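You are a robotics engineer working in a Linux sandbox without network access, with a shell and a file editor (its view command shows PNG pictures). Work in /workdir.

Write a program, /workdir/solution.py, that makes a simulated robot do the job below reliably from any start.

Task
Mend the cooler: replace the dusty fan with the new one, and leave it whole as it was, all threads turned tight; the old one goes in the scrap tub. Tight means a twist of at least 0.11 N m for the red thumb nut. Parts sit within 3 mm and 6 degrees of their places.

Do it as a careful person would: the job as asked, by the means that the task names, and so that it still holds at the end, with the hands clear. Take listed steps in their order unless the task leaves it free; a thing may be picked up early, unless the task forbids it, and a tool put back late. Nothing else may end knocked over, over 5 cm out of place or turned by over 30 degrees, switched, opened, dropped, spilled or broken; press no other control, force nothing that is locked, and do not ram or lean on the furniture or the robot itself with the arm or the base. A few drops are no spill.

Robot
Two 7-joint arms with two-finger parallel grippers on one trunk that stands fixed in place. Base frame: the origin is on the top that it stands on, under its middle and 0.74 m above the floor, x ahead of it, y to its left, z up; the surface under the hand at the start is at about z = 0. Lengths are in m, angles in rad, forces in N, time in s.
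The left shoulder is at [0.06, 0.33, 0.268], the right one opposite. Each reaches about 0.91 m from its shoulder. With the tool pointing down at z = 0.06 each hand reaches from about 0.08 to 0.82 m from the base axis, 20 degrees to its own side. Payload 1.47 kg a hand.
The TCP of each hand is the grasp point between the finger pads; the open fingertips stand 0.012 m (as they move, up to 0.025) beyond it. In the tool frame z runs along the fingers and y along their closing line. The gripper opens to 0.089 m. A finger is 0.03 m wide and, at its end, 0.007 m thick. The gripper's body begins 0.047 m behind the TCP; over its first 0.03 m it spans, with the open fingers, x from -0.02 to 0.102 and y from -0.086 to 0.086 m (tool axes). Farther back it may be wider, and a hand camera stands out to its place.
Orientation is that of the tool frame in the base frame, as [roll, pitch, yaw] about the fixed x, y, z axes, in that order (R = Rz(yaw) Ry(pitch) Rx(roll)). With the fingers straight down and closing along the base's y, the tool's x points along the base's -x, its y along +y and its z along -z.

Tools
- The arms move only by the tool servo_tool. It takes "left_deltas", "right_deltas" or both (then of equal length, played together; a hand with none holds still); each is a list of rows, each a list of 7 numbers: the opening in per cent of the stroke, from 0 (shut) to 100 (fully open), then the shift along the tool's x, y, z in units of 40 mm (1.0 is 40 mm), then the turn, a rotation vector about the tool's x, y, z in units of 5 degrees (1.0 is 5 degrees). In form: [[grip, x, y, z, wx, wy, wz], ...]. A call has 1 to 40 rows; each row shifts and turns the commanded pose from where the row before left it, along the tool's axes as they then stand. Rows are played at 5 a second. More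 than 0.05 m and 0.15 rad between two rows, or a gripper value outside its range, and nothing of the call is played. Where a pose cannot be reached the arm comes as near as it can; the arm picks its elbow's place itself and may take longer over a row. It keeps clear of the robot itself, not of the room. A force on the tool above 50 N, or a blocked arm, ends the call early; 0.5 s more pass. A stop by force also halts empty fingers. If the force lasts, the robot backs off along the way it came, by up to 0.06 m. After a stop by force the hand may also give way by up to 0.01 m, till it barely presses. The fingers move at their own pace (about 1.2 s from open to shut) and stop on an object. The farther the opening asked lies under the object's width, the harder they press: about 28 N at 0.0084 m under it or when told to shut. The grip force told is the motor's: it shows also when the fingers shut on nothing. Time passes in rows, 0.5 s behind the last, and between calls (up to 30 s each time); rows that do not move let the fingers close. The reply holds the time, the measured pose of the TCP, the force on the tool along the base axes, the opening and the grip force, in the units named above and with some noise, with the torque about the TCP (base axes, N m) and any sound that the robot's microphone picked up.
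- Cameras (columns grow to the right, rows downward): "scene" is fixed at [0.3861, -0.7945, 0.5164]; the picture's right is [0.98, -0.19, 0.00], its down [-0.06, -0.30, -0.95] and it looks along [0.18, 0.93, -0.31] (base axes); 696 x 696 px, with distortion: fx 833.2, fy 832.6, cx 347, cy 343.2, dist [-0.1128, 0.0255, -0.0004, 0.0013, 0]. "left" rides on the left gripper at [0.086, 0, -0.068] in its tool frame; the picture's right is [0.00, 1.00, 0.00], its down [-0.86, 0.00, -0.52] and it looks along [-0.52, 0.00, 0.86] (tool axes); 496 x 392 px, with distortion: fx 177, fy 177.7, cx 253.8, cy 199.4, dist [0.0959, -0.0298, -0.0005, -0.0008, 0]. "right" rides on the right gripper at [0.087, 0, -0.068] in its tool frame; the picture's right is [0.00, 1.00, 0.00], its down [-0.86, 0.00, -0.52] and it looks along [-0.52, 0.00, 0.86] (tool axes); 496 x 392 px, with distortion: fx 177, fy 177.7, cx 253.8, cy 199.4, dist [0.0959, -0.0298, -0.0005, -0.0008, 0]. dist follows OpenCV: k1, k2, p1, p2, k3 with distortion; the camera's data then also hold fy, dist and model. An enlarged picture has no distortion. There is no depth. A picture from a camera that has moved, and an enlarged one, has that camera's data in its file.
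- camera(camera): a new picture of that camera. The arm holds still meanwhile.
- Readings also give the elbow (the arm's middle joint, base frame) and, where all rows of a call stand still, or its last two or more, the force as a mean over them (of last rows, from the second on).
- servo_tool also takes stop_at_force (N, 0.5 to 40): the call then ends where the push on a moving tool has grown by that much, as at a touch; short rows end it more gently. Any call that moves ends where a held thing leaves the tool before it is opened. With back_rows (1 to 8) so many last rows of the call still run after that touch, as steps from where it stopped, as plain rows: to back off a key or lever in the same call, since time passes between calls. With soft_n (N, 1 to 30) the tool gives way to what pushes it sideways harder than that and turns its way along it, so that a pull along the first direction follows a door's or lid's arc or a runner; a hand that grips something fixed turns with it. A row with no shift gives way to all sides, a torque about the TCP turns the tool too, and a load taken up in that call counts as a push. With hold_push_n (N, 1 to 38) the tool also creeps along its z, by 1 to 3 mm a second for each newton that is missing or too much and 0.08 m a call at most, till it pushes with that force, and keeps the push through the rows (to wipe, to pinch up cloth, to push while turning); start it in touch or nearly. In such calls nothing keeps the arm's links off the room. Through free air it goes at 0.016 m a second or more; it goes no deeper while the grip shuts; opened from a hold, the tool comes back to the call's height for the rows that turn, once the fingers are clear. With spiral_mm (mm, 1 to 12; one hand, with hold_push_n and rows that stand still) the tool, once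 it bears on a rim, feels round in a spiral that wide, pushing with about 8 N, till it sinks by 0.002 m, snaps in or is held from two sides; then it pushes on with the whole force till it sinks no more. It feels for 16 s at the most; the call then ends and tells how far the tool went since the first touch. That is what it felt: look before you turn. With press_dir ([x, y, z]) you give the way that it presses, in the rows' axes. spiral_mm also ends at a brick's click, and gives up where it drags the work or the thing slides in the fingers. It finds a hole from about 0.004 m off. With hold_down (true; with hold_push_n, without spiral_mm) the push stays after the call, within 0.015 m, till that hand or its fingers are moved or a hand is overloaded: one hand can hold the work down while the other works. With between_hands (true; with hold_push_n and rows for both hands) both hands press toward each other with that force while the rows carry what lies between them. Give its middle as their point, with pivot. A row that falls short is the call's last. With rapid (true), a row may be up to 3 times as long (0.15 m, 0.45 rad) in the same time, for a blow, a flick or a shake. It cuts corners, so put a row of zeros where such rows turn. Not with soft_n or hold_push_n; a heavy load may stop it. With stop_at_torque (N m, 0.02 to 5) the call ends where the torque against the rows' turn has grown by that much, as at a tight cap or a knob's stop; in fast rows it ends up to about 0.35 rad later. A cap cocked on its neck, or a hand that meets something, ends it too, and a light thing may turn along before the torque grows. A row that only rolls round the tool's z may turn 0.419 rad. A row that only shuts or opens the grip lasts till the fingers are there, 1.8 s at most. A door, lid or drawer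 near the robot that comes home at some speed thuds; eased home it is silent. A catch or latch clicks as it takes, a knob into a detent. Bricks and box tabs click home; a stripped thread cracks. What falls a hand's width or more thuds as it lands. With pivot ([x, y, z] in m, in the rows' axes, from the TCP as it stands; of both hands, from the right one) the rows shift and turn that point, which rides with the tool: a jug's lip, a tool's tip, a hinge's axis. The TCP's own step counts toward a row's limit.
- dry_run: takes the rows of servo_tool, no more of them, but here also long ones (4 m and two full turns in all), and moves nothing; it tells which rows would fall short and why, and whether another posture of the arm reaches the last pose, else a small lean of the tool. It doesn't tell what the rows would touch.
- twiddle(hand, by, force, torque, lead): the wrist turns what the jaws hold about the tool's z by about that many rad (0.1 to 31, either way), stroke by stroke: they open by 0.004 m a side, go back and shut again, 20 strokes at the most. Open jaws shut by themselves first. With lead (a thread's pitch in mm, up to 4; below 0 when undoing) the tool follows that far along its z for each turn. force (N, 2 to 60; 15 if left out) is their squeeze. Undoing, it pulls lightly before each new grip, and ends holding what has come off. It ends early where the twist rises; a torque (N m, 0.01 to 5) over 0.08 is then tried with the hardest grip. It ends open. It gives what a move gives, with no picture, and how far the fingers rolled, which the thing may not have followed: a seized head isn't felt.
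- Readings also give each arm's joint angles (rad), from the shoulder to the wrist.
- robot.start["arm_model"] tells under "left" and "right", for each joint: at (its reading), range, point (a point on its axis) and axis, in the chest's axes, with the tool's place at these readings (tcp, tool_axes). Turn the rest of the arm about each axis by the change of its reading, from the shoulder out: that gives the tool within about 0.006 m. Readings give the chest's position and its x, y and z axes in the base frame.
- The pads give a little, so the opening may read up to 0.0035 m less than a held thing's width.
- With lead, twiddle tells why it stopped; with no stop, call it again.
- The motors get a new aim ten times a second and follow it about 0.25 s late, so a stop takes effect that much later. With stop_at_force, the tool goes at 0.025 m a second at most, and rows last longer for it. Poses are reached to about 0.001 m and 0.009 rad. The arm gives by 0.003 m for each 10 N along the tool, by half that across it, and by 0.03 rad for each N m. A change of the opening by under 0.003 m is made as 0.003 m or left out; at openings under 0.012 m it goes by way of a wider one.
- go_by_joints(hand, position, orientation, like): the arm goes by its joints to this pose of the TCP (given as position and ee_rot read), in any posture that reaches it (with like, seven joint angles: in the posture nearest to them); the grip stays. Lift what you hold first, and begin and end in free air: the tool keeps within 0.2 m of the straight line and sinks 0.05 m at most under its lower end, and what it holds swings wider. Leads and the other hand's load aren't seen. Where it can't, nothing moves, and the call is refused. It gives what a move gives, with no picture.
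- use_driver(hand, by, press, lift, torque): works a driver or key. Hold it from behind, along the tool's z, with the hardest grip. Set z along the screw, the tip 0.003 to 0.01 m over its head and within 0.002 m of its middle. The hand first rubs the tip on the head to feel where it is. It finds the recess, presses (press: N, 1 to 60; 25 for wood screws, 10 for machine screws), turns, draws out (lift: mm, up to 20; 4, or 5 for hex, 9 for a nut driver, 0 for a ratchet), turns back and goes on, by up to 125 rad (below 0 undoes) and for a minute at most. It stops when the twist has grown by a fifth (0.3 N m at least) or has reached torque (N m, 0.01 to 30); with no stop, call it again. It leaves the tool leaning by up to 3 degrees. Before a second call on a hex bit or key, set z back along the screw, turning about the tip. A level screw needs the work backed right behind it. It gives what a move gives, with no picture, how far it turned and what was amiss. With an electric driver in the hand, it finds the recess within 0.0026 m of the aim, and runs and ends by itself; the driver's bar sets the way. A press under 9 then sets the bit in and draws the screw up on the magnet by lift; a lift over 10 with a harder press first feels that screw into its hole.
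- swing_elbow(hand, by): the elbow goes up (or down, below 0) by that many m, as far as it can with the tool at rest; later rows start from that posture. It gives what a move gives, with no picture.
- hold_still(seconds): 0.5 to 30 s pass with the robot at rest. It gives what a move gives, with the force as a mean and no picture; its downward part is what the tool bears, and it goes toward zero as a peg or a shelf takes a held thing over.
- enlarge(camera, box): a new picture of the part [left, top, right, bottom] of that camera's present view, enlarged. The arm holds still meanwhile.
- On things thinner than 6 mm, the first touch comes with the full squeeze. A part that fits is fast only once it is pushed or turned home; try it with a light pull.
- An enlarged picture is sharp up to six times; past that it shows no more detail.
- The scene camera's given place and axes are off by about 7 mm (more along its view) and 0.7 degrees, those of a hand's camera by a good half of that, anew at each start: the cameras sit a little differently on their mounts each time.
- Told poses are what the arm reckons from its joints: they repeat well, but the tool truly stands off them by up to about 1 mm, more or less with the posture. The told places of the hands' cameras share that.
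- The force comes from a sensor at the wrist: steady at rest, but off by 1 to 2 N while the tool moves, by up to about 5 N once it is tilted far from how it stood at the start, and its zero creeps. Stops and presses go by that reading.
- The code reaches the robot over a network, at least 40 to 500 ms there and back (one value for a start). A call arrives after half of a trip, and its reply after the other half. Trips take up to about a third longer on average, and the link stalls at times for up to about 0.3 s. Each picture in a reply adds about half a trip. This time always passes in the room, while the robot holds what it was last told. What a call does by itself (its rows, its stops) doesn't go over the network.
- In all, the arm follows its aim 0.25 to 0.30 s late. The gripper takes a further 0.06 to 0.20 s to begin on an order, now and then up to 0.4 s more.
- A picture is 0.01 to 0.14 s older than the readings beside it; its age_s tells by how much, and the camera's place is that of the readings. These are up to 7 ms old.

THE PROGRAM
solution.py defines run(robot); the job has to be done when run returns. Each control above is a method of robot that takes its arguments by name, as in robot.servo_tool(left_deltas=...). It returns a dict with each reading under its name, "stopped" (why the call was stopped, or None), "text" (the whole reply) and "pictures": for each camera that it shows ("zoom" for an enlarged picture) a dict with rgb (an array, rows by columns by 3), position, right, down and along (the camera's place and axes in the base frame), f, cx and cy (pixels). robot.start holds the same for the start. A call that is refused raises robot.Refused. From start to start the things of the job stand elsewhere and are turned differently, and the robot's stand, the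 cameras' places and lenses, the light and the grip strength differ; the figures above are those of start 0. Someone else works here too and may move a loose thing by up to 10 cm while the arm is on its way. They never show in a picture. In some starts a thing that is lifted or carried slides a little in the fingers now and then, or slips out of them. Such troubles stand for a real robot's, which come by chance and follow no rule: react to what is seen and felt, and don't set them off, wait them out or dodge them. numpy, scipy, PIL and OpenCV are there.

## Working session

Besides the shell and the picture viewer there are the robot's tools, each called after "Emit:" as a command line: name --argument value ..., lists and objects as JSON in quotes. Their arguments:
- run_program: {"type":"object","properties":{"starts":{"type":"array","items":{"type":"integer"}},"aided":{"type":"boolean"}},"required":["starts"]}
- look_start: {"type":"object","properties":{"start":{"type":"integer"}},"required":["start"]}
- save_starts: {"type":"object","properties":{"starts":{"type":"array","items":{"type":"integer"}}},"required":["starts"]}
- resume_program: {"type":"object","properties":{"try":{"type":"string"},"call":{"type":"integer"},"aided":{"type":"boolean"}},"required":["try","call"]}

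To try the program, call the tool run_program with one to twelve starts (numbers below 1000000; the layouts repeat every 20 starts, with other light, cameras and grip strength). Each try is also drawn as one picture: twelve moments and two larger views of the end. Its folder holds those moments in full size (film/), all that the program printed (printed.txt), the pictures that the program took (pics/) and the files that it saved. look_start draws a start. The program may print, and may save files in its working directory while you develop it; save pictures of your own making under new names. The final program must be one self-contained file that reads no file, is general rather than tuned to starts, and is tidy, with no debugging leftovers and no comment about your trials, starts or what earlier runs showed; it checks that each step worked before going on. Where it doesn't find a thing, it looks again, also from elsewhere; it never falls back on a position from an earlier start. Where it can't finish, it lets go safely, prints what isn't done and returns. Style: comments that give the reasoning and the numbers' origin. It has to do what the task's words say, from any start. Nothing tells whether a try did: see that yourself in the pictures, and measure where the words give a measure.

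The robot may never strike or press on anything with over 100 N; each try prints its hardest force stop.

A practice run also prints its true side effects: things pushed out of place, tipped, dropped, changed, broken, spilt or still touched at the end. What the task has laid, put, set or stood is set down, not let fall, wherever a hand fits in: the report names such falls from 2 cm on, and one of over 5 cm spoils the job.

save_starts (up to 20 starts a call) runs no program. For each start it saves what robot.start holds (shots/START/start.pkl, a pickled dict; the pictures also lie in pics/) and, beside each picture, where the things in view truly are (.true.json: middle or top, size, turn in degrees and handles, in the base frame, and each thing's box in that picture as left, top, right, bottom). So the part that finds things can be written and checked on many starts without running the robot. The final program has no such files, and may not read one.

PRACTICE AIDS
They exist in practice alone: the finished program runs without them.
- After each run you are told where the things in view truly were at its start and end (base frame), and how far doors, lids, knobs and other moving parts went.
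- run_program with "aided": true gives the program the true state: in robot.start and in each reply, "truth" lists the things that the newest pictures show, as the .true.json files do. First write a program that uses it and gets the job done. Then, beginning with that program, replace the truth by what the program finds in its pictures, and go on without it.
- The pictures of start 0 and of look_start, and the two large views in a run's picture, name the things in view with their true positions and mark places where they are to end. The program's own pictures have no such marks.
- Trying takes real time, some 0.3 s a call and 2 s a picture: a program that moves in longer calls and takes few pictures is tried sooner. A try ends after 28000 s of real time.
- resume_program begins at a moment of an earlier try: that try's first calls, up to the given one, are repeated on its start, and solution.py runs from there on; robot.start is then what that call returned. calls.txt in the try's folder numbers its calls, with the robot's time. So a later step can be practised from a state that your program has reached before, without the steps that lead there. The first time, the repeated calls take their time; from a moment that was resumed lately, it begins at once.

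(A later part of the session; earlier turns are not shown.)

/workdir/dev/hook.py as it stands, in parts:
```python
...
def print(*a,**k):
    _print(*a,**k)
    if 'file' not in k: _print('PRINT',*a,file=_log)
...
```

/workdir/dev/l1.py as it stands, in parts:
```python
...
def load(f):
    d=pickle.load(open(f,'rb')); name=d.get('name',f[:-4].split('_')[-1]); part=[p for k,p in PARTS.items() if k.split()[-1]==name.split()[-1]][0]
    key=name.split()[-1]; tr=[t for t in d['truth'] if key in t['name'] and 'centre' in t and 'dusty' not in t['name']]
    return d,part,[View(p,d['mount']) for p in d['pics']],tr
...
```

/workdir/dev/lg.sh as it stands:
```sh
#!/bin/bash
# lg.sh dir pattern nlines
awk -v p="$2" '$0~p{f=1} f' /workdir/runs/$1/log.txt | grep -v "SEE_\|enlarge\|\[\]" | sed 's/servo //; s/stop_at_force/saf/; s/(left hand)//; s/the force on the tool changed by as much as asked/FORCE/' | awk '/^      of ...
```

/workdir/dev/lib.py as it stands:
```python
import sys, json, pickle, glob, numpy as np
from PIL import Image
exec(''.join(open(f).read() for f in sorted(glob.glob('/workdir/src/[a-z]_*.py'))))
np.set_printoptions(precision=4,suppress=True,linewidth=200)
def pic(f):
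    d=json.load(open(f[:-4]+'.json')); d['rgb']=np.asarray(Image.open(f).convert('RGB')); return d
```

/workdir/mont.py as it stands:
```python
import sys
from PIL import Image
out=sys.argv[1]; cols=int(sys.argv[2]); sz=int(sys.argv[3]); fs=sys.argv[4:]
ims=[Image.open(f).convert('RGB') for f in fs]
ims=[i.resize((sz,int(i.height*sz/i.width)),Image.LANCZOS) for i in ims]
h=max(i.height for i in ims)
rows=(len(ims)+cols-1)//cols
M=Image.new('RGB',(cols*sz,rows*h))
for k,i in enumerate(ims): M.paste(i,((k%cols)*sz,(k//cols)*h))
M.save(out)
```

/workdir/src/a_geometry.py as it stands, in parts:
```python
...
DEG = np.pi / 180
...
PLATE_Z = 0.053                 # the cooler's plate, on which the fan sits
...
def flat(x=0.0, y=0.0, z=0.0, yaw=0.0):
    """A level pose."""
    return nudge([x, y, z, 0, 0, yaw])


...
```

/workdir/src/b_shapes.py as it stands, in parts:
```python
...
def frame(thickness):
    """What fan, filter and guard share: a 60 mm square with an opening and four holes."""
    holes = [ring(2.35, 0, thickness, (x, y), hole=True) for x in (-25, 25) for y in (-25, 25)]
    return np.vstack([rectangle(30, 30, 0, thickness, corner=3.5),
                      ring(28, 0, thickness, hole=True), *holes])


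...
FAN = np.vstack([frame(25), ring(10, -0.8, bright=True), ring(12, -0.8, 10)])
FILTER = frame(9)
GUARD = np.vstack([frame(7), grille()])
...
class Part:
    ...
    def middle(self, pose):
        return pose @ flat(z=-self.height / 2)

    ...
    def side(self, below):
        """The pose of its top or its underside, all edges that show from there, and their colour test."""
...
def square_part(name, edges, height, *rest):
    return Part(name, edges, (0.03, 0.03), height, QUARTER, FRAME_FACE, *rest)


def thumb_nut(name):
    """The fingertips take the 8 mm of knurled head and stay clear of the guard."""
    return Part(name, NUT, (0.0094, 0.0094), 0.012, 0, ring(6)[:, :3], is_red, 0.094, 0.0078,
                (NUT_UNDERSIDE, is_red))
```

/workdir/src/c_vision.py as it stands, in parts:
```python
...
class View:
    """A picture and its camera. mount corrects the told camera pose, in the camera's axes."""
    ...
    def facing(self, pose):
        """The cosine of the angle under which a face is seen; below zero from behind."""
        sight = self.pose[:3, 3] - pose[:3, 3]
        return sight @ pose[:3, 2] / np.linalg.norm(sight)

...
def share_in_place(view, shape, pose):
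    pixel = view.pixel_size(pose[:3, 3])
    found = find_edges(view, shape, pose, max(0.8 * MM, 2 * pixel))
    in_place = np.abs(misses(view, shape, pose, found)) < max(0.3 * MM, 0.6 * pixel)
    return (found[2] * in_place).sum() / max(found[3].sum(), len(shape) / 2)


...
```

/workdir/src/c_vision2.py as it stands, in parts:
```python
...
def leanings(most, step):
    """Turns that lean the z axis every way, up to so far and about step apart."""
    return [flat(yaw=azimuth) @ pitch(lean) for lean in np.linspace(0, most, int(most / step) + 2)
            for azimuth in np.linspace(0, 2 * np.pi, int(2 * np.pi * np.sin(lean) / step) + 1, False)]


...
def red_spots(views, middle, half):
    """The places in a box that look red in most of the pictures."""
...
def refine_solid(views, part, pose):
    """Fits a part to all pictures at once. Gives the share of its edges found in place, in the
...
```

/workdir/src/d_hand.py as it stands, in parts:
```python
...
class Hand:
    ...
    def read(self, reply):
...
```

```bash
cd /workdir; dev/lg.sh 031_start1 "^DROP" 400 220 | grep -v "^  #" | head -60; echo; dev/lg.sh 031_start1 "^DROP" 22 220; ls runs/031_start1/*.pkl
```

```text
DROP first thumb nut 0.043 from cooler
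PRINT Trying again: the first thumb nut slipped out of the fingers.
RECOVER
LOCATE first thumb nut
    FALLEN 6 None 
    FALLEN 4 None 
    FALLEN 6 None 
    FALLEN 6 None 
    FALLEN 6 None 
    FALLEN 3 None 
    FALLEN 6 None 
    FALLEN 3 None 
    FALLEN 6 None 
   LOCATED first thumb nut (0.5938 0.2509 0.0200 y145.9 t0.0) up 1.00 ERR [ 43.8 -61.1 -86. ] yaw 0.0 tilt 0 [([0.728, 0.263, 0.018], 90), ([0.55, 0.312, 0.1], 0)]
PRINT Stopped: the first thumb nut is lost. Not done: take off the first thumb nut; take off the second thumb nut; take off the finger guard; take off the dust filter; put the dusty fan in the scrap tub; fit the new fan;


DROP first thumb nut 0.043 from cooler
PRINT Trying again: the first thumb nut slipped out of the fingers.
RECOVER
LOCATE first thumb nut
  #36 t196 n27  p=[0.5937, 0.2513, 0.1957] r=[179.9   0.  -44.9] F=[0.2, 0.1, -0.1] Mz=0.0 w=0.0887 g=0.0 J=[  3   6  -2  62 -36]  off [ 0.1  0.1 -1.2] [-0.1  0.  -0.1]
  #37 t197 go_by n0 {'hand': 'left', 'position': [0.5936071585027312, 0.2512336344838612, 0.1969], 'orientation': [3.141592653589793, 0.0, np.float64(-0.7853981633974484)], 'like': [np.float64(0.14655284776099073), 0.2, 
  #38 t199 n4  p=[0.5457, 0.2992, 0.2396] r=[179.9   0.  -44.9] F=[0.3, -0.2, -0.2] Mz=-0.01 w=0.0887 g=0.1 J=[  4  -1   0  66 -41]  off [-0.   0.2 -0.4] [-0.1  0.  -0.1]
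  #40 t203 n17  p=[0.5165, 0.1968, 0.1849] r=[ 179.9   14.8 -144.9] F=[0.2, 0.0, -0.3] Mz=0.01 w=0.0887 g=0.1 J=[  12    9  -17   45 -113]  off [0.2 0.2 0.5] [-0.1  0.2 -0.1]
  #42 t206 n9  p=[0.5941, 0.1568, 0.1844] r=[-180.    15.   -89.9] F=[0.2, -0.1, -0.3] Mz=0.0 w=0.0887 g=0.1 J=[ 18   6 -17  71 -59]  off [ 0.3  0.5 -0. ] [ 0.  -0.  -0.1]
  #44 t209 n9  p=[0.6708, 0.1973, 0.1849] r=[-179.9   15.1  -34.9] F=[0.4, 0.0, -0.2] Mz=0.02 w=0.0887 g=0.1 J=[ 15  -2  -4  96 -21]  off [-0.5  0.7  0.5] [ 0.1 -0.1 -0.1]
  #46 t212 n9  p=[0.6826, 0.2836, 0.185] r=[-179.7   15.    20.2] F=[0.4, 0.0, -0.2] Mz=-0.01 w=0.0887 g=0.1 J=[ 5 -7 10 96 20]  off [-0.1  0.3  0.6] [ 0.3 -0.  -0.2]
  #48 t215 n9  p=[0.6175, 0.342, 0.1844] r=[179.8  15.1  75. ] F=[0.2, 0.0, 0.0] Mz=-0.02 w=0.0887 g=0.1 J=[  6 -16  21  71  58]  off [-0.8 -0.3 -0. ] [-0.2 -0.1 -0. ]
    FALLEN 6 None 
  #50 t223 n20  p=[0.6052, 0.3275, 0.2401] r=[-179.8    0.   -45. ] F=[0.2, 0.0, -0.3] Mz=0.0 w=0.0887 g=0.0 J=[  2  -2   0  68 -45]  off [ 0.1 -0.6  0.1] [ 0.2 -0.  -0. ]
  #52 t228 n17  p=[0.5758, 0.2261, 0.1851] r=[ 180.   15. -145.] F=[0.2, 0.0, -0.3] Mz=0.01 w=0.0887 g=0.0 J=[   5   10  -18   46 -118]  off [0.2 0.4 0.7] [-0. -0.  0.]
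  #54 t231 n9  p=[0.6531, 0.1851, 0.185] r=[-179.9   15.   -89.9] F=[0.4, -0.2, -0.2] Mz=0.01 w=0.0887 g=0.0 J=[ 17   3 -16  74 -65]  off [-0.  -0.3  0.6] [ 0.1 -0.  -0.1]
  #56 t233 n9  p=[0.7032, 0.2122, 0.185] r=[-179.9   14.9  -54.3] F=[0.4, -0.1, -0.1] Mz=0.02 w=0.0887 g=0.1 J=[ 15  -3  -8 103 -42]  off [-27.4 -13.5   0.6] [ 5.1  0.1 18.7]
  #57 t234 n4  p=[0.7028, 0.2121, 0.1845] r=[-179.8   14.9  -53.9] F=[0.5, -0.2, -0.2] Mz=0.02 w=0.0887 g=0.1 J=[ 15  -3  -7 102 -41]  off [-27.8 -13.6   0.1] [ 5.1  0.1 18.3]
  #58 t235 n11  p=[0.7025, 0.2148, 0.1844] r=[-179.9   14.9  -52.3] F=[0.4, -0.1, -0.1] Mz=0.01 w=0.0887 g=0.1 J=[ 15  -4  -6 103 -40]  off [-39.5 -97.6  -0. ] [18.7  0.1 69.9]
  #59 t236 n11  p=[0.7018, 0.216, 0.1838] r=[-179.9   14.9  -51.3] F=[0.4, -0.1, -0.3] Mz=0.02 w=0.0887 g=0.1 J=[ 15  -4  -6 103 -39]  off [-40.2 -96.4  -0.6] [18.5  0.1 68.9]
  #60 t237 n18  p=[0.6994, 0.2259, 0.1833] r=[-179.7   14.9  -43.8] F=[0.4, -0.1, -0.1] Mz=0.01 w=0.0887 g=0.0 J=[ 14  -5  -4 104 -34]  off [  21.8 -145.5   -1.1] [ 30.8   0.4 114.8]
runs/031_start1/fallen100.pkl
runs/031_start1/fallen113.pkl
runs/031_start1/fallen126.pkl
runs/031_start1/fallen139.pkl
runs/031_start1/fallen151.pkl
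runs/031_start1/fallen49.pkl
runs/031_start1/fallen62.pkl
runs/031_start1/fallen74.pkl
runs/031_start1/fallen86.pkl
runs/031_start1/state0.pkl
runs/031_start1/state22.pkl
runs/031_start1/state6.pkl
```

```bash
cd /workdir; for s in 2 3 4; do echo == $s; grep -h "DROP\|LOCATE\|FALLEN\|PUT_RIGHT\|PRINT\|TRUTH\|SEARCH\|STEP" runs/031_start$s/log.txt | cut -c1-230; done
```

```text
== 2
STEP 0 find_work_area
STEP 6 get_bearings
STEP 24 park first thumb nut
STEP 42 park second thumb nut
DROP second thumb nut 0.025 from cooler
PRINT Trying again: the second thumb nut slipped out of the fingers.
LOCATE second thumb nut
    FALLEN 6 (0.5028 0.2930 0.1050 y-0.5 t12.6) share 0.83
   LOCATED second thumb nut (0.5028 0.2930 0.1050 y-0.5 t12.6) up 0.98 ERR [ 0.8 -0.2  0.1] yaw 0.0 tilt 13 [([0.643, 0.278, 0.014], 0), ([0.501, 0.294, 0.099], 13)]
PUT_RIGHT second thumb nut
LOCATE second thumb nut
    FALLEN 6 (0.3891 0.2492 0.0199 y5.8 t0.9) share 0.84
   LOCATED second thumb nut (0.3891 0.2492 0.0199 y5.8 t0.9) up 1.00 ERR [ 0.1 -0.7 -0.1] yaw 0.0 tilt 0 [([0.643, 0.278, 0.014], 0), ([0.389, 0.25, 0.014], 0)]
STEP 107 park finger guard
DROP finger guard 0.058 from cooler
PRINT Trying again: the finger guard slipped out of the fingers.
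LOCATE finger guard
    FALLEN 6 (0.4262 0.2086 0.0181 y-49.6 t6.4) share 0.92
   LOCATED finger guard (0.4262 0.2086 0.0181 y-49.6 t6.4) up 0.99 ERR [-0.5 -0.1 -0.3] yaw -0.6 tilt 6 [([0.427, 0.209, 0.015], 6)]
PUT_RIGHT finger guard
LOCATE finger guard
    FALLEN 6 (0.3521 0.2156 0.0150 y84.7 t0.2) share 0.96
   LOCATED finger guard (0.3521 0.2156 0.0150 y84.7 t0.2) up 1.00 ERR [ 0.1 -0.5 -0.5] yaw -0.3 tilt 0 [([0.352, 0.216, 0.012], 0)]
STEP 170 park dust filter
DROP dust filter 0.030 from cooler
PRINT Trying again: the dust filter slipped out of the fingers.
LOCATE dust filter
    FALLEN 6 (0.5345 0.3186 0.0809 y151.1 t63.7) share 0.65
   LOCATED dust filter (0.5345 0.3186 0.0809 y151.1 t63.7) up 0.44 ERR [ 0.6  0.1 -0.1] yaw 0.1 tilt 64 [([0.532, 0.315, 0.079], 64)]
PUT_RIGHT dust filter
LOCATE dust filter
    FALLEN 5 (0.5371 0.4237 0.0169 y85.1 t0.2) share 0.88
   LOCATED dust filter (0.5371 0.4237 0.0169 y85.1 t0.2) up 1.00 ERR [ 1.1 -0.3 -0.6] yaw 0.1 tilt 0 [([0.536, 0.424, 0.013], 0)]
STEP 234 scrap dusty fan
SEARCH scrap tub
   TRUTH scrap tub [([0.705, 0.418, 0.022], 44.0, 0)]
STEP 264 fit new fan
STEP 282 fit dust filter
STEP 300 fit finger guard
STEP 318 screw_on first thumb nut -1
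STEP 342 screw_on second thumb nut 1
STEP 366 tighten first thumb nut
STEP 375 tighten second thumb nut
STEP 386 inspect
PRINT The cooler is mended.
== 3
STEP 0 find_work_area
STEP 6 get_bearings
STEP 20 park first thumb nut
STEP 38 park second thumb nut
DROP second thumb nut 0.056 from cooler
PRINT Trying again: the second thumb nut slipped out of the fingers.
LOCATE second thumb nut
    FALLEN 6 (0.6273 0.3577 0.0179 y-152.6 t88.5) share 0.75
    FALLEN 5 (0.6273 0.3580 0.0177 y-12.1 t88.5) share 0.74
   LOCATED second thumb nut (0.6273 0.3580 0.0177 y-12.1 t88.5) up 0.03 ERR [ 0.5 -0.3 -0.5] yaw 0.0 tilt 90 [([0.526, 0.273, 0.014], 0), ([0.625, 0.364, 0.018], 90)]
PUT_RIGHT second thumb nut
LOCATE second thumb nut
    FALLEN 6 (0.5042 0.1110 0.0201 y-3.3 t1.3) share 0.92
   LOCATED second thumb nut (0.5042 0.1110 0.0201 y-3.3 t1.3) up 1.00 ERR [ 0.3 -0.1  0.1] yaw 0.0 tilt 0 [([0.526, 0.273, 0.014], 0), ([0.504, 0.111, 0.014], 0)]
STEP 122 park finger guard
STEP 139 park dust filter
STEP 157 scrap dusty fan
SEARCH scrap tub
   TRUTH scrap tub [([0.547, 0.418, 0.022], -50.0, 0)]
SEARCH scrap tub
   TRUTH scrap tub [([0.547, 0.418, 0.022], -50.0, 0)]
SEARCH scrap tub
   TRUTH scrap tub [([0.547, 0.418, 0.022], -50.0, 0)]
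PRINT Trying again: the tub could not be measured.
STEP 202 fit new fan
STEP 220 fit dust filter
STEP 239 fit finger guard
STEP 257 screw_on first thumb nut -1
STEP 281 screw_on second thumb nut 1
STEP 308 tighten first thumb nut
STEP 322 tighten second thumb nut
STEP 333 inspect
PRINT The cooler is mended.
== 4
STEP 0 find_work_area
STEP 6 get_bearings
STEP 24 park first thumb nut
STEP 42 park second thumb nut
STEP 60 park finger guard
STEP 77 park dust filter
STEP 95 scrap dusty fan
DROP dusty fan 0.242 from cooler
PRINT Trying again: the dusty fan slipped out of the fingers.
LOCATE dusty fan
    FALLEN 5 (0.6084 0.4676 0.0441 y135.1 t28.1) share 0.56
   LOCATED dusty fan (0.6084 0.4676 0.0441 y135.1 t28.1) up 0.88 ERR [0.6 0.5 0. ] yaw 0.1 tilt 28 [([0.612, 0.463, 0.033], 28)]
PUT_RIGHT dusty fan
LOCATE dusty fan
    FALLEN 3 (0.3849 0.3068 0.0331 y85.1 t0.3) share 0.74
   LOCATED dusty fan (0.3849 0.3068 0.0331 y85.1 t0.3) up 1.00 ERR [ 1.   0.9 -0.4] yaw 0.1 tilt 0 [([0.384, 0.306, 0.021], 0)]
DROP dusty fan 0.124 from cooler
PRINT Trying again: the dusty fan slipped out of the fingers.
LOCATE dusty fan
    FALLEN 6 (0.5102 0.3605 0.0435 y79.5 t26.1) share 0.78
   LOCATED dusty fan (0.5102 0.3605 0.0435 y79.5 t26.1) up 0.90 ERR [-0.2  0.5  0.2] yaw -0.5 tilt 26 [([0.505, 0.361, 0.032], 26)]
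PUT_RIGHT dusty fan
LOCATE dusty fan
    FALLEN 3 (0.6562 0.2715 0.0329 y84.7 t0.3) share 0.74
   LOCATED dusty fan (0.6562 0.2715 0.0329 y84.7 t0.3) up 1.00 ERR [ 0.2 -0.5 -0.6] yaw -0.3 tilt 0 [([0.656, 0.272, 0.021], 0)]
DROP dusty fan 0.230 from cooler
PRINT Trying again: the dusty fan slipped out of the fingers.
LOCATE dusty fan
    FALLEN 3 (0.6646 0.4082 0.0368 y42.2 t0.5) share 0.75
   LOCATED dusty fan (0.6646 0.4082 0.0368 y42.2 t0.5) up 1.00 ERR [ 0.6  0.2 -0.7] yaw 0.2 tilt 0 [([0.664, 0.408, 0.025], 0)]
PUT_RIGHT dusty fan
LOCATE dusty fan
    FALLEN 5 (0.5370 0.4408 0.0329 y84.7 t0.2) share 0.70
   LOCATED dusty fan (0.5370 0.4408 0.0329 y84.7 t0.2) up 1.00 ERR [ 0.  -0.2 -0.6] yaw -0.3 tilt 0 [([0.537, 0.441, 0.021], 0)]
STEP 252 fit new fan
STEP 270 fit dust filter
STEP 288 fit finger guard
STEP 307 screw_on first thumb nut -1
STEP 331 screw_on second thumb nut 1
STEP 357 tighten first thumb nut
STEP 366 tighten second thumb nut
STEP 379 inspect
PRINT The cooler is mended.
```

```bash
cd /workdir; ls runs/031_start4 | head -30; dev/lg.sh 031_start4 "LOCATED dusty fan .0.5370" 50 170
```

```text
calls.txt
fallen123.pkl
fallen142.pkl
fallen165.pkl
fallen190.pkl
fallen214.pkl
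fallen236.pkl
film
film.png
log.txt
pics
printed.txt
solution.py
state0.pkl
state24.pkl
state252.pkl
state270.pkl
state288.pkl
state307.pkl
state331.pkl
state357.pkl
state366.pkl
state379.pkl
state42.pkl
state6.pkl
state60.pkl
state77.pkl
state95.pkl

   LOCATED dusty fan (0.5370 0.4408 0.0329 y84.7 t0.2) up 1.00 ERR [ 0.  -0.2 -0.6] yaw -0.3 tilt 0 [([0.537, 0.441, 0.021], 0)]
SCRAP dusty fan
GRASP dusty fan 
  #237 t746 n7  p=[0.537, 0.4403, 0.1271] r=[180.    0.1  -5.4] F=[-0.6, -0.6, 0.3] Mz=0.0 w=0.0756 g=0.1 J=[ -2 -12   3  48 -21]  off [-0.  -0.5 -0.2] [-0.  -0.1  0.1]
  #238 t748 n7 {'saf': 6} p=[0.5371, 0.4408, 0.0746] r=[180.    0.1  -5.3] F=[-0.6, -0.8, 0.5] Mz=0.0 w=0.0756 g=0.0 J=[ -2 -11   5  40 -22]  off [0.1 0.  0.4] [-0.  -0.1
    see dusty fan [0.71] (0.5370 0.4404 0.0331 y84.7 t0.0) ERR [-0.  -0.6 -0.4] yaw -0.3 tilt 0
  #240 t751 n8 {'saf': 6} p=[0.5368, 0.4406, 0.0419] r=[180.    0.1  -5.3] F=[-0.6, -0.9, 0.4] Mz=0.0 w=0.0756 g=0.0 J=[ -3 -10   6  36 -23]  off [-0.2  0.2 -0.4] [-0.  -
  #241 t752 n1  p=[0.5367, 0.4406, 0.0418] r=[180.    0.1  -5.3] F=[-0.8, -0.7, 0.7] Mz=-0.01 w=0.06 g=25.5 J=[ -3 -10   6  36 -23]  off [-0.3  0.2 -0.5] [-0.  -0.1  0. ]
  #242 t754 n7  p=[0.5373, 0.4404, 0.146] r=[180.    0.2  -5.3] F=[-0.5, -0.9, -0.1] Mz=0.0 w=0.06 g=24.4 J=[ -2 -12   2  51 -20]  off [ 0.3 -0.  -0.2] [-0.  -0.2  0. ]
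  #243 t756 n7  p=[0.6223, 0.4495, 0.1554] r=[180.    0.2 -44.8] F=[-0.8, -0.7, -0.2] Mz=0.0 w=0.06 g=24.9 J=[ -7  -6   3  59 -58]  off [ 0.6 -0.5 -0.8] [ 0.  -0.2 -0.1]
    see scrap tub [0.69] (0.6697 0.4019 0.0360 y45.2 t0.0) ERR [ 0.7 -0.1 -0. ] yaw 0.2 tilt 0
    see dusty fan [0.66] (0.6222 0.4496 0.1467 y-44.8 t0.4) ERR [ 0.2 -0.3  0.2] yaw 0.2 tilt 0
   -> (True, array([-0.1,  0. ,  0.5,  0.1,  0.2,  0. ]))
SET_DOWN 
  #246 t758 n4  p=[0.6703, 0.4012, 0.1449] r=[179.9   0.1 -45.2] F=[-0.9, -0.8, 0.1] Mz=-0.01 w=0.06 g=25.6 J=[ -3  -4   3  62 -53]  off [ 0.5 -0.6 -0.9] [ 0.  -0.3  0.3]
  #247 t762 n10 {'saf': 6} p=[0.6693, 0.401, 0.0534] r=[179.9   0.1 -45.2] F=[-0.6, -0.9, -0.1] Mz=0.0 w=0.06 g=24.9 J=[ -2  -5   4  50 -54]  off [-0.5 -0.8 -0.3] [ 0.  -
  #248 t765 n16 {'saf': 2.5} p=[0.67, 0.4008, 0.0459] r=[179.9   0.1 -45.2] F=[-0.6, -0.8, 0.9] Mz=0.0 w=0.06 g=25.7 J=[ -3  -5   4  49 -54] stopped in row 10 : the force
  #249 t766 n1  p=[0.67, 0.4008, 0.0458] r=[179.9   0.1 -45.2] F=[-0.7, -0.7, 0.5] Mz=0.0 w=0.0708 g=0.1 J=[ -3  -5   4  49 -54]  off [ 0.2 -1.  -0.1] [ 0.  -0.3  0.3]
  #250 t768 n6  p=[0.6695, 0.4014, 0.1305] r=[179.9   0.1 -45.2] F=[-1.2, -0.9, 0.4] Mz=-0.01 w=0.0708 g=0.1 J=[ -3  -5   3  60 -54]  off [-0.3 -0.4 -0.1] [ 0.  -0.3  0.3
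  #251 t770 n4  p=[0.6219, 0.4497, 0.1401] r=[179.9   0.1 -45.2] F=[-0.7, -1.0, 0.4] Mz=0.0 w=0.0708 g=0.1 J=[ -6  -7   3  57 -59]  off [ 0.4 -0.2 -0.4] [-0.1 -0.1  0.4]
    see scrap tub [0.72, 0.66] (0.6698 0.4019 0.0360 y45.2 t0.0) ERR [ 0.8 -0.1  0. ] yaw 0.2 tilt 0
    see dusty fan [0.77] (0.6701 0.4012 0.0369 y44.7 t0.0) ERR [ 0.1  0.2 -0.6] yaw -0.3 tilt 0
STEP 252 fit new fan
FIT new fan
  #253 t772 n10  p=[0.446, 0.2719, 0.1413] r=[179.9  -0.1 -28.3] F=[-0.5, -1.0, 0.3] Mz=-0.01 w=0.0708 g=0.0 J=[  8   1   0  47 -20]  off [ 0.  -0.1  0.8] [-0.1  0.1  0.4
    see cooler [0.8, 0.75, 0.73] (0.5062 0.2403 0.0529 y62.1 t0.0) 
   -> (0.5062 0.2403 0.0530 y62.1 t0.0)
GRASP new fan 
  #255 t774 n5  p=[0.4463, 0.3803, 0.131] r=[179.8   0.1 -10.8] F=[-0.7, -1.0, 0.3] Mz=0.0 w=0.0756 g=0.1 J=[ -1  -7  -1  45 -18]  off [-0.2  0.2  0.5] [-0.2 -0.1 -0. ]
  #256 t778 n7 {'saf': 6} p=[0.4459, 0.3806, 0.0745] r=[179.8   0.1 -10.9] F=[-0.7, -0.8, 0.7] Mz=0.0 w=0.0756 g=0.1 J=[ -1  -7   0  34 -19]  off [-0.6  0.5  0.3] [-0.2 -
    see new fan [0.82] (0.4464 0.3749 0.0330 y79.6 t0.0) ERR [ 0.4 -0.1 -0.5] yaw -0.4 tilt 0
  #258 t780 n8 {'saf': 6} p=[0.4461, 0.3746, 0.0422] r=[179.8   0.1 -10.4] F=[-0.6, -1.0, 0.8] Mz=0.0 w=0.0756 g=0.1 J=[  0  -6   2  28 -18]  off [-0.3 -0.3 -0. ] [-0.2 -
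  #259 t781 n1  p=[0.4461, 0.3746, 0.0421] r=[179.8   0.1 -10.4] F=[-0.8, -1.0, 0.9] Mz=0.0 w=0.06 g=25.8 J=[  0  -6   2  28 -18]  off [-0.3 -0.3 -0.1] [-0.2 -0.1  0. ]
  #260 t783 n7  p=[0.447, 0.3749, 0.1475] r=[179.9   0.  -10.4] F=[-0.5, -0.7, 0.2] Mz=0.0 w=0.06 g=25.0 J=[ -1  -6  -1  48 -16]  off [0.6 0.  1.3] [-0.1  0.   0. ]
  #261 t785 n6  p=[0.5059, 0.2396, 0.1464] r=[180.    0.2 -28. ] F=[-0.8, -0.7, -0.1] Mz=0.0 w=0.06 g=25.2 J=[  9   3   0  50 -16]  off [-0.3 -0.7  0.2] [-0.  -0.2  0.1]
  #262 t786 n2 {'saf': 6} p=[0.506, 0.2397, 0.1422] r=[180.    0.2 -28. ] F=[-0.7, -0.6, 0.0] Mz=0.0 w=0.06 g=25.3 J=[  9   3   0  49 -16]  off [-0.2 -0.6  0. ] [-0.  -0.
    see new fan [0.62] (0.5057 0.2398 0.1328 y-28.0 t0.5) ERR [-0.4 -0.1 -0.7] yaw 0.0 tilt 0
   -> (True, array([-0.3, -0. , -0.2,  0.2,  0.3,  0.1]))
  #265 t787 n1  p=[0.5062, 0.24, 0.137] r=[179.6  -0.1 -28. ] F=[-0.8, -1.0, 0.0] Mz=0.0 w=0.06 g=24.6 J=[  8   3   0  48 -17]  off [-0.3 -0.3  0.6] [-0.2 -0.2 -0. ]
  #266 t793 n27 {'saf': 5} p=[0.5069, 0.2402, 0.0873] r=[179.6  -0.1 -27.9] F=[-0.9, -1.0, 1.1] Mz=0.01 w=0.06 g=24.7 J=[  8   3   0  40 -17] stopped in row 27 : the forc
  #267 t794 n1  p=[0.5069, 0.2402, 0.0873] r=[179.6  -0.1 -27.9] F=[-0.8, -1.0, 0.6] Mz=0.01 w=0.0708 g=0.1 J=[  8   3   0  40 -17]  off [ 0.4 -0.1  0. ] [-0.2 -0.2 -0.1]
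  #268 t796 n3  p=[0.5064, 0.2398, 0.1313] r=[179.7  -0.2 -28. ] F=[-0.7, -0.7, 0.5] Mz=-0.01 w=0.0708 g=0.1 J=[  8   3   0  47 -17]  off [-0.1 -0.5  0.6] [-0.1 -0.1  0. 
  #269 t797 n4  p=[0.4456, 0.2721, 0.141] r=[179.9   0.2 -28.1] F=[-0.8, -0.8, 0.6] Mz=0.0 w=0.0708 g=0.1 J=[  7   2   0  47 -20]  off [-0.5 -0.1  0.5] [-0.1 -0.2  0.1]
    see new fan [0.8] (0.5066 0.2403 0.0780 y62.0 t0.0) ERR [ 0.6  0.3 -0.5] yaw 0.0 tilt 0
   -> (0.5061 0.2403 0.0530 y62.1 t0.0)
STEP 270 fit dust filter
FIT dust filter
  #271 t798 n2  p=[0.4459, 0.2719, 0.1409] r=[179.9   0.2 -28.1] F=[-0.7, -0.9, 0.5] Mz=0.0 w=0.0708 g=0.1 J=[  7   2   0  47 -20]  off [-0.1 -0.3  0.4] [-0.1 -0.2  0.1]
    see new fan [0.84] (0.5066 0.2403 0.0780 y62.0 t0.0) ERR [ 0.6  0.3 -0.5] yaw 0.0 tilt 0
```

```bash
cd /workdir; dev/lg.sh 031_start3 "STEP 157" 62 150 | tail -42; cat dev/l1.py; cat dev/show.py
```

```text
  #171 t564 n10 {'saf': 6} p=[0.546, 0.4206, 0.0542] r=[179.8  -0.5  40.1] F=[0.2, -0.7, -0.5] Mz=0.02 w=0.06 g=24.9 J=[ 12 -23  13  37  20]  off [ 1.
  #172 t568 n17 {'saf': 2.5} p=[0.5464, 0.4201, 0.0464] r=[179.9  -0.4  40.1] F=[0.0, -0.1, 0.3] Mz=0.01 w=0.06 g=25.2 J=[ 11 -22  14  36  20] stopped
  #173 t569 n1  p=[0.5464, 0.4201, 0.0463] r=[179.9  -0.5  40.1] F=[0.3, -0.3, -0.3] Mz=0.0 w=0.0696 g=0.1 J=[ 11 -22  14  36  20]  off [ 1.5 -0.3 -0.
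  #174 t571 n6  p=[0.5454, 0.4203, 0.1305] r=[179.8  -0.6  40. ] F=[0.2, -0.3, 0.2] Mz=0.01 w=0.0696 g=0.1 J=[ 14 -25   7  48  25]  off [ 0.5 -0.1 -0.
  #175 t574 n14  p=[0.5021, 0.4734, 0.1414] r=[179.9  -0.3 -49.9] F=[0.0, -0.9, -0.3] Mz=0.01 w=0.0696 g=0.0 J=[  2 -20   3  49 -70]  off [0.8 1.1 0.6
SEARCH scrap tub
  #177 t576 n5  p=[0.4977, 0.4694, 0.2397] r=[-179.9   -0.4  -45.3] F=[0.0, -0.3, 0.0] Mz=0.01 w=0.0696 g=0.2 J=[  2 -19  -1  64 -63]  off [ 0.5  0.8 
  #179 t581 n14  p=[0.4972, 0.3733, 0.2403] r=[179.7  -0.1  44.7] F=[0.9, -0.4, -0.5] Mz=0.01 w=0.0696 g=0.1 J=[ 4 -9 -1 64 40]  off [-0.   0.9  0.3] 
SURVEY 
  #181 t586 n13  p=[0.5565, 0.3006, 0.3008] r=[179.8  -0.2 -43.6] F=[0.3, -0.4, -0.3] Mz=0.0 w=0.0696 g=0.1 J=[  8  -6   1  76 -41]  off [0.5 0.6 0.8]
    see scrap tub [0.99, 0.61] (0.5478 0.4185 0.0360 y130.3 t0.0) ERR [ 0.8  0.5 -0. ] yaw 0.3 tilt 0
   TRUTH scrap tub [([0.547, 0.418, 0.022], -50.0, 0)]
  #183 t591 n9  p=[0.5048, 0.4708, 0.1404] r=[179.9  -0.2 -49.7] F=[0.5, -0.2, -0.4] Mz=0.01 w=0.0696 g=0.1 J=[ -3 -15   2  49 -69]  off [ 1.   0.4 -0
SEARCH scrap tub
  #185 t593 n5  p=[0.5004, 0.4675, 0.2399] r=[-180.    -0.1  -45.2] F=[0.5, -0.3, 0.2] Mz=0.01 w=0.0696 g=0.1 J=[ -3 -14  -1  65 -62]  off [ 0.7  0.9 
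  #187 t598 n14  p=[0.5007, 0.3714, 0.2404] r=[179.8   0.1  44.7] F=[0.5, -0.3, 0.0] Mz=0.0 w=0.0696 g=0.1 J=[ 0 -5  0 64 39]  off [1.  1.  0.4] [-0.2
SURVEY 
  #189 t603 n13  p=[0.5569, 0.3008, 0.3011] r=[180.   -0.1 -43.7] F=[0.5, -0.4, -0.3] Mz=0.0 w=0.0696 g=0.1 J=[  5  -1   0  76 -41]  off [0.9 0.8 1.1]
  #193 t611 n6  p=[0.5954, 0.4296, 0.3] r=[180.   -0.2 -43.6] F=[0.4, -0.6, -0.1] Mz=0.0 w=0.0696 g=0.2 J=[ -4  -8   2  78 -55]  off [0.3 1.3 0. ] [-0
    see scrap tub [0.56] (0.5336 0.4352 0.0356 y130.3 t0.0) ERR [-13.4  17.2  -0.4] yaw 0.3 tilt 0
   TRUTH scrap tub [([0.547, 0.418, 0.022], -50.0, 0)]
  #195 t616 n8  p=[0.491, 0.4877, 0.1411] r=[179.8  -0.2 -50. ] F=[0.4, -0.4, 0.0] Mz=0.0 w=0.0696 g=0.0 J=[ -9 -11   1  49 -71]  off [1.4 0.7 0.3] [-
SEARCH scrap tub
  #197 t618 n5  p=[0.4862, 0.4846, 0.2407] r=[179.9  -0.5 -45.3] F=[0.3, 0.2, -0.1] Mz=0.01 w=0.0696 g=0.0 J=[ -9 -11   0  65 -65]  off [0.6 1.3 0.7] 
  #199 t623 n14  p=[0.486, 0.3884, 0.2408] r=[180.   -0.1  44.9] F=[0.5, -0.1, -0.1] Mz=0.0 w=0.0696 g=0.1 J=[-8  0  0 64 37]  off [0.4 1.3 0.8] [-0. 
SURVEY 
  #201 t628 n13  p=[0.5559, 0.3006, 0.301] r=[-179.9   -0.2  -43.9] F=[0.3, 0.2, -0.1] Mz=0.01 w=0.0696 g=0.1 J=[  0   4   0  75 -40]  off [-0.1  0.6 
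    see scrap tub [0.99, 0.61] (0.5478 0.4186 0.0361 y130.3 t0.0) ERR [0.8 0.6 0.1] yaw 0.3 tilt 0
   TRUTH scrap tub [([0.547, 0.418, 0.022], -50.0, 0)]
PRINT Trying again: the tub could not be measured.
SCRAP dusty fan
STEP 202 fit new fan
FIT new fan
  #203 t632 n7  p=[0.5374, 0.2527, 0.1422] r=[179.8  -0.4 -39.2] F=[0.3, -0.3, -0.7] Mz=0.0 w=0.0696 g=0.1 J=[  3   6  -1  50 -30]  off [-0.   0.3  1.
    see cooler [0.85, 0.76, 0.76] (0.5904 0.2097 0.0527 y51.1 t0.0) 
   -> (0.5904 0.2097 0.0530 y51.1 t0.0)
GRASP new fan 
  #205 t634 n5  p=[0.4475, 0.2347, 0.1317] r=[179.9  -0.5 -51.5] F=[0.4, -0.6, -0.2] Mz=0.01 w=0.0756 g=0.0 J=[  5   8   2  45 -39]  off [0.1 0.7 0.9]
  #206 t637 n7 {'saf': 6} p=[0.4474, 0.2347, 0.0755] r=[179.9  -0.4 -51.5] F=[0.3, -0.2, -0.1] Mz=0.02 w=0.0756 g=0.1 J=[  5   8   0  34 -38]  off [-0
    see new fan [0.86] (0.4474 0.2351 0.0329 y38.8 t0.0) ERR [ 0.4  0.1 -0.6] yaw -0.2 tilt 0
  #208 t640 n8 {'saf': 6} p=[0.4475, 0.2361, 0.0429] r=[179.9  -0.4 -51.4] F=[0.2, 0.1, -0.4] Mz=0.01 w=0.0756 g=0.0 J=[  5   8  -1  28 -37]  off [0.1
  #209 t641 n1  p=[0.4473, 0.2357, 0.0431] r=[179.9  -0.5 -51.5] F=[0.2, 0.1, -0.2] Mz=0.01 w=0.06 g=24.9 J=[  5   8  -1  28 -37]  off [-0.1  0.6  1. 
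exec(open('/workdir/dev/lib.py').read())
import time
PARTS={'new fan':square_part("new fan", FAN, 0.025, has_white_label, PLATE_Z, 0.012,(frame(25),is_dusty)),'dust filter':square_part("dust filter", FILTER, 0.009, is_blue, 0.078, 0.0065),'finger guard':square_part("finger guard", GUARD, 0.007, is_white, 0.087, 0.005),'thumb nut':thumb_nut('n')}
def load(f):
    d=pickle.load(open(f,'rb')); name=d.get('name',f[:-4].split('_')[-1]); part=[p for k,p in PARTS.items() if k.split()[-1]==name.split()[-1]][0]
    key=name.split()[-1]; tr=[t for t in d['truth'] if key in t['name'] and 'centre' in t and 'dusty' not in t['name']]
    return d,part,[View(p,d['mount']) for p in d['pics']],tr
if __name__=='__main__':
  for f in sys.argv[1:]:
    d,part,V,tr=load(f); t0=time.time()
    others=[p for k,p in d.get('known',{}).items() if p is not None]+[d['plate']]
    S=find_fallen(V,part,np.array([*d['centre'][:2],0.06]),[0.11,0.11,0.055],others if 'drop' in f else [])
    print(f[5:],'%.0fs'%(time.time()-t0),[t['tilt'] for t in tr][:2],end='')
    for s,pose in S[:2]:
        m=part.middle(pose)[:3,3]; e=min(np.linalg.norm(m-t['centre']) for t in tr)
        print(' | %.2f'%s,'err %.1f tilt %.0f'%(e*1e3,np.degrees(np.arccos(pose[2,2]))),end='')
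    print()
import pickle,sys,glob,numpy as np
from PIL import Image
rows=[]
for f in sys.argv[1:]:
    d=pickle.load(open(f,'rb')); key=d['name'].split()[-1]
    print(d['name'],np.round(d['centre'],3),len(d['pics']),[(t['centre'],t['yaw'],t['tilt']) for t in d['truth'] if key in t['name'] and 'centre' in t and 'dusty' not in t['name']][:4])
    rows.append([Image.fromarray(p['rgb']).resize((260,204)) for p in d['pics']])
W=Image.new('RGB',(260*6,204*len(rows)))
for j,r in enumerate(rows):
    for i,m in enumerate(r): W.paste(m,(260*i,204*j))
W.save('/workdir/view/m.png')
```

```bash
cd /workdir; ls runs/031_start3/pics | sed -n 1,400p | grep "17[0-9]\|18[0-4]" | tr '\n' ' '; python3 - <<'E'
import pickle,numpy as np
from PIL import Image
rows=[]
for n in (49,62,74,86,100,113):
    d=pickle.load(open(f'/workdir/runs/031_start1/fallen{n}.pkl','rb'))
    print(n,np.round(d['middle'],3),len(d['views']))
    rows.append([Image.fromarray(v['rgb']).resize((260,204)) for v in d['views']])
W=Image.new('RGB',(260*6,204*len(rows)))
for j,r in enumerate(rows):
    for i,m in enumerate(r): W.paste(m,(260*i,204*j))
W.save('/workdir/view/m.png')
E
```

```text
170_left.json 170_left.png 171_zoom.json 171_zoom.png 179_zoom.json 179_zoom.png 182_zoom.json 182_zoom.png 49 [0.594 0.251 0.06 ] 6
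62 [0.653 0.28  0.06 ] 4
74 [0.54  0.167 0.06 ] 6
86 [0.54  0.393 0.06 ] 6
100 [0.427 0.28  0.06 ] 6
113 [0.766 0.393 0.06 ] 3
```

View /workdir/view/m.png

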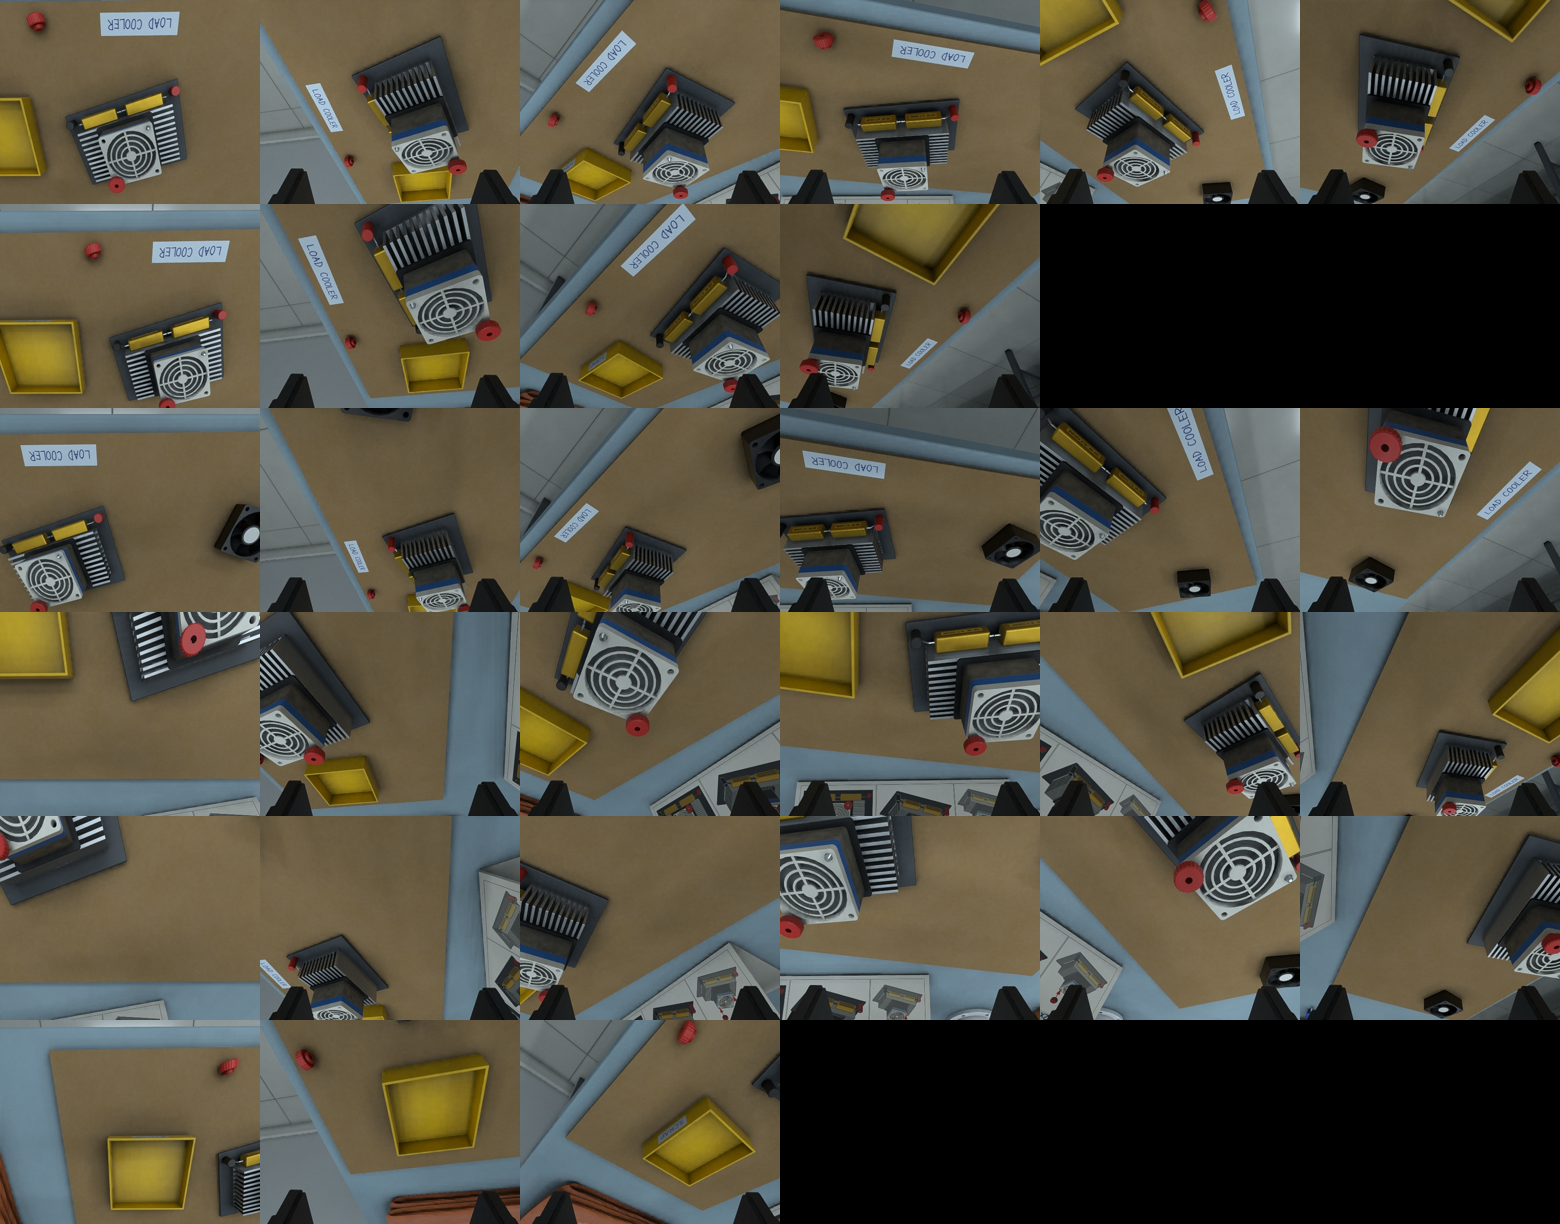

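```bash
cd /workdir; cat > dev/l2.py <<'E'
exec(open('/workdir/dev/lib.py').read())
import time
PARTS={'new fan':square_part("new fan", FAN, 0.025, has_white_label, PLATE_Z, 0.012,(frame(25),is_dusty)),'dusty fan':square_part("dusty fan", FAN, 0.025, is_dusty, PLATE_Z, 0.012),'dust filter':square_part("dust filter", FILTER, 0.009, is_blue, 0.078, 0.0065),'finger guard':square_part("finger guard", GUARD, 0.007, is_white, 0.087, 0.005),'thumb nut':thumb_nut('n')}
def load(f):
    d=pickle.load(open(f,'rb')); part=[p for k,p in PARTS.items() if k in d['name']][0]; V=[]
    for v in d['views']:
        w=View.__new__(View); w.__dict__.update(v); w.rgb=w.rgb.astype(np.float32); w.smooth=cv2.GaussianBlur(w.rgb,(0,0),0.7); V.append(w)
    return d,part,V
E
cat > /tmp/a.py <<'E'
exec(open('/workdir/dev/l2.py').read())
for n in (49,62,113):
    d,part,V=load(f'/workdir/runs/031_start1/fallen{n}.pkl')
    print(n,[t['centre'] for t in d['truth'] if 'nut' in t['name']])
    for mid in (d['middle'],[0.728,0.263,0.06]):
        S=red_spots(V,mid,(0.11,0.11,0.055)); print(np.round(S,3).tolist())
    F=sorted([refine_solid(V,part,flat(0.728,0.263,0.018)@t@flat(z=0.006)) for t in leanings(np.pi,35*DEG)],key=lambda f:-f[0])
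    for s,p in F[:3]: print('  %.2f'%s,part.middle(p)[:3,3],p[:3,2],[round(share_in_place(v,part.side(v.facing(part.middle(p))<0)[1],p@part.side(v.facing(part.middle(p))<0)[0]),2) for v in V])
E
python3 /tmp/a.py; python3 mont.py view/m.png 3 500 runs/031_start3/pics/{170_left,171_zoom,179_zoom}.png; grep -n "^1[67][0-9]\b" runs/031_start3/calls.txt | cut -c1-100 | tail -8
```

```text
49 [[0.728, 0.263, 0.018], [0.55, 0.312, 0.1]]
[[0.5519999861717224, 0.3140000104904175, 0.10199999809265137], [0.5669999718666077, 0.1940000057220459, 0.027000000700354576]]
[[0.7310000061988831, 0.2630000114440918, 0.017999999225139618]]
  0.66 [0.7289 0.2634 0.017 ] [ 0.8748 -0.4834  0.0326] [np.float64(0.48), np.float64(0.44), np.float64(0.57), np.float64(0.75), np.float64(0.74), np.float64(0.45)]
  0.40 [0.7279 0.2632 0.0173] [0.2838 0.4532 0.845 ] [np.float64(0.29), np.float64(0.32), np.float64(0.45), np.float64(0.25), np.float64(0.26), np.float64(0.44)]
  0.40 [0.7281 0.2618 0.0182] [-0.815   0.267  -0.5143] [np.float64(0.32), np.float64(0.45), np.float64(0.17), np.float64(0.23), np.float64(0.22), np.float64(0.42)]
62 [[0.728, 0.263, 0.018], [0.55, 0.312, 0.1]]
[[0.7279999852180481, 0.2619999945163727, 0.017999999225139618], [0.5509999990463257, 0.31299999356269836, 0.0989999994635582], [0.5659999847412109, 0.19300000369548798, 0.029999999329447746]]
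[[0.7310000061988831, 0.2630000114440918, 0.014999999664723873]]
  0.49 [0.7286 0.2632 0.0169] [ 0.8593 -0.507   0.0672] [np.float64(0.49), np.float64(0.49), np.float64(0.39), np.float64(0.34)]
  0.42 [0.7281 0.2635 0.0173] [0.6726 0.5948 0.4402] [np.float64(0.5), np.float64(0.29), np.float64(0.19), np.float64(0.34)]
  0.41 [0.7291 0.2645 0.0173] [ 0.4069 -0.9126 -0.0394] [np.float64(0.32), np.float64(0.46), np.float64(0.24), np.float64(0.36)]
113 [[0.728, 0.263, 0.018], [0.55, 0.312, 0.1]]
[]
[[0.7279999852180481, 0.2630000114440918, 0.017999999225139618]]
  0.60 [0.7285 0.2633 0.0171] [ 0.8634 -0.5045 -0.0035] [np.float64(0.56), np.float64(0.4), np.float64(0.65)]
  0.49 [0.7274 0.2632 0.0162] [-0.4757 -0.7447  0.4682] [np.float64(0.51), np.float64(0.47), np.float64(0.42)]
  0.45 [0.7272 0.2633 0.0177] [-0.6621 -0.7489  0.0273] [np.float64(0.42), np.float64(0.3), np.float64(0.48)]
172:172 567.6 s servo_tool
173:173 568.9 s servo_tool
174:174 570.7 s servo_tool
175:175 574.1 s servo_tool
176:176 574.3 s enlarge
177:177 576.2 s servo_tool
178:178 576.3 s enlarge
179:179 581.1 s servo_tool
```

```bash
cd /workdir; ls runs/031_start3/pics/*zoom.png | xargs -n1 basename | tr '\n' ' '; grep -c "enlarge" runs/031_start3/calls.txt; awk '$1<=176 && $4=="enlarge"' runs/031_start3/calls.txt | wc -l; awk '$1<=176 && $4=="camera"' runs/031_start3/calls.txt | wc -l;  awk '$1<=176 && $4=="servo_tool"' runs/031_start3/calls.txt | wc -l
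```

```text
009_zoom.png 012_zoom.png 014_zoom.png 017_zoom.png 019_zoom.png 022_zoom.png 024_zoom.png 027_zoom.png 029_zoom.png 041_zoom.png 052_zoom.png 054_zoom.png 069_zoom.png 072_zoom.png 074_zoom.png 076_zoom.png 078_zoom.png 080_zoom.png 083_zoom.png 085_zoom.png 087_zoom.png 089_zoom.png 093_zoom.png 114_zoom.png 116_zoom.png 119_zoom.png 121_zoom.png 123_zoom.png 125_zoom.png 128_zoom.png 135_zoom.png 142_zoom.png 145_zoom.png 153_zoom.png 160_zoom.png 163_zoom.png 171_zoom.png 179_zoom.png 182_zoom.png 189_zoom.png 190_zoom.png 197_zoom.png 199_zoom.png 201_zoom.png 204_zoom.png 206_zoom.png 208_zoom.png 210_zoom.png 212_zoom.png 213_zoom.png 214_zoom.png 216_zoom.png 218_zoom.png 221_zoom.png 223_zoom.png 225_zoom.png 227_zoom.png 230_zoom.png 236_zoom.png 237_zoom.png 244_zoom.png 246_zoom.png 249_zoom.png 255_zoom.png 256_zoom.png 263_zoom.png 265_zoom.png 269_zoom.png 275_zoom.png 276_zoom.png 282_zoom.png 284_zoom.png 287_zoom.png 294_zoom.png 295_zoom.png 313_zoom.png 316_zoom.png 322_zoom.png 323_zoom.png 342_zoom.png 344_zoom.png 354_zoom.png 356_zoom.png 365_zoom.png 84
42
5
121
```

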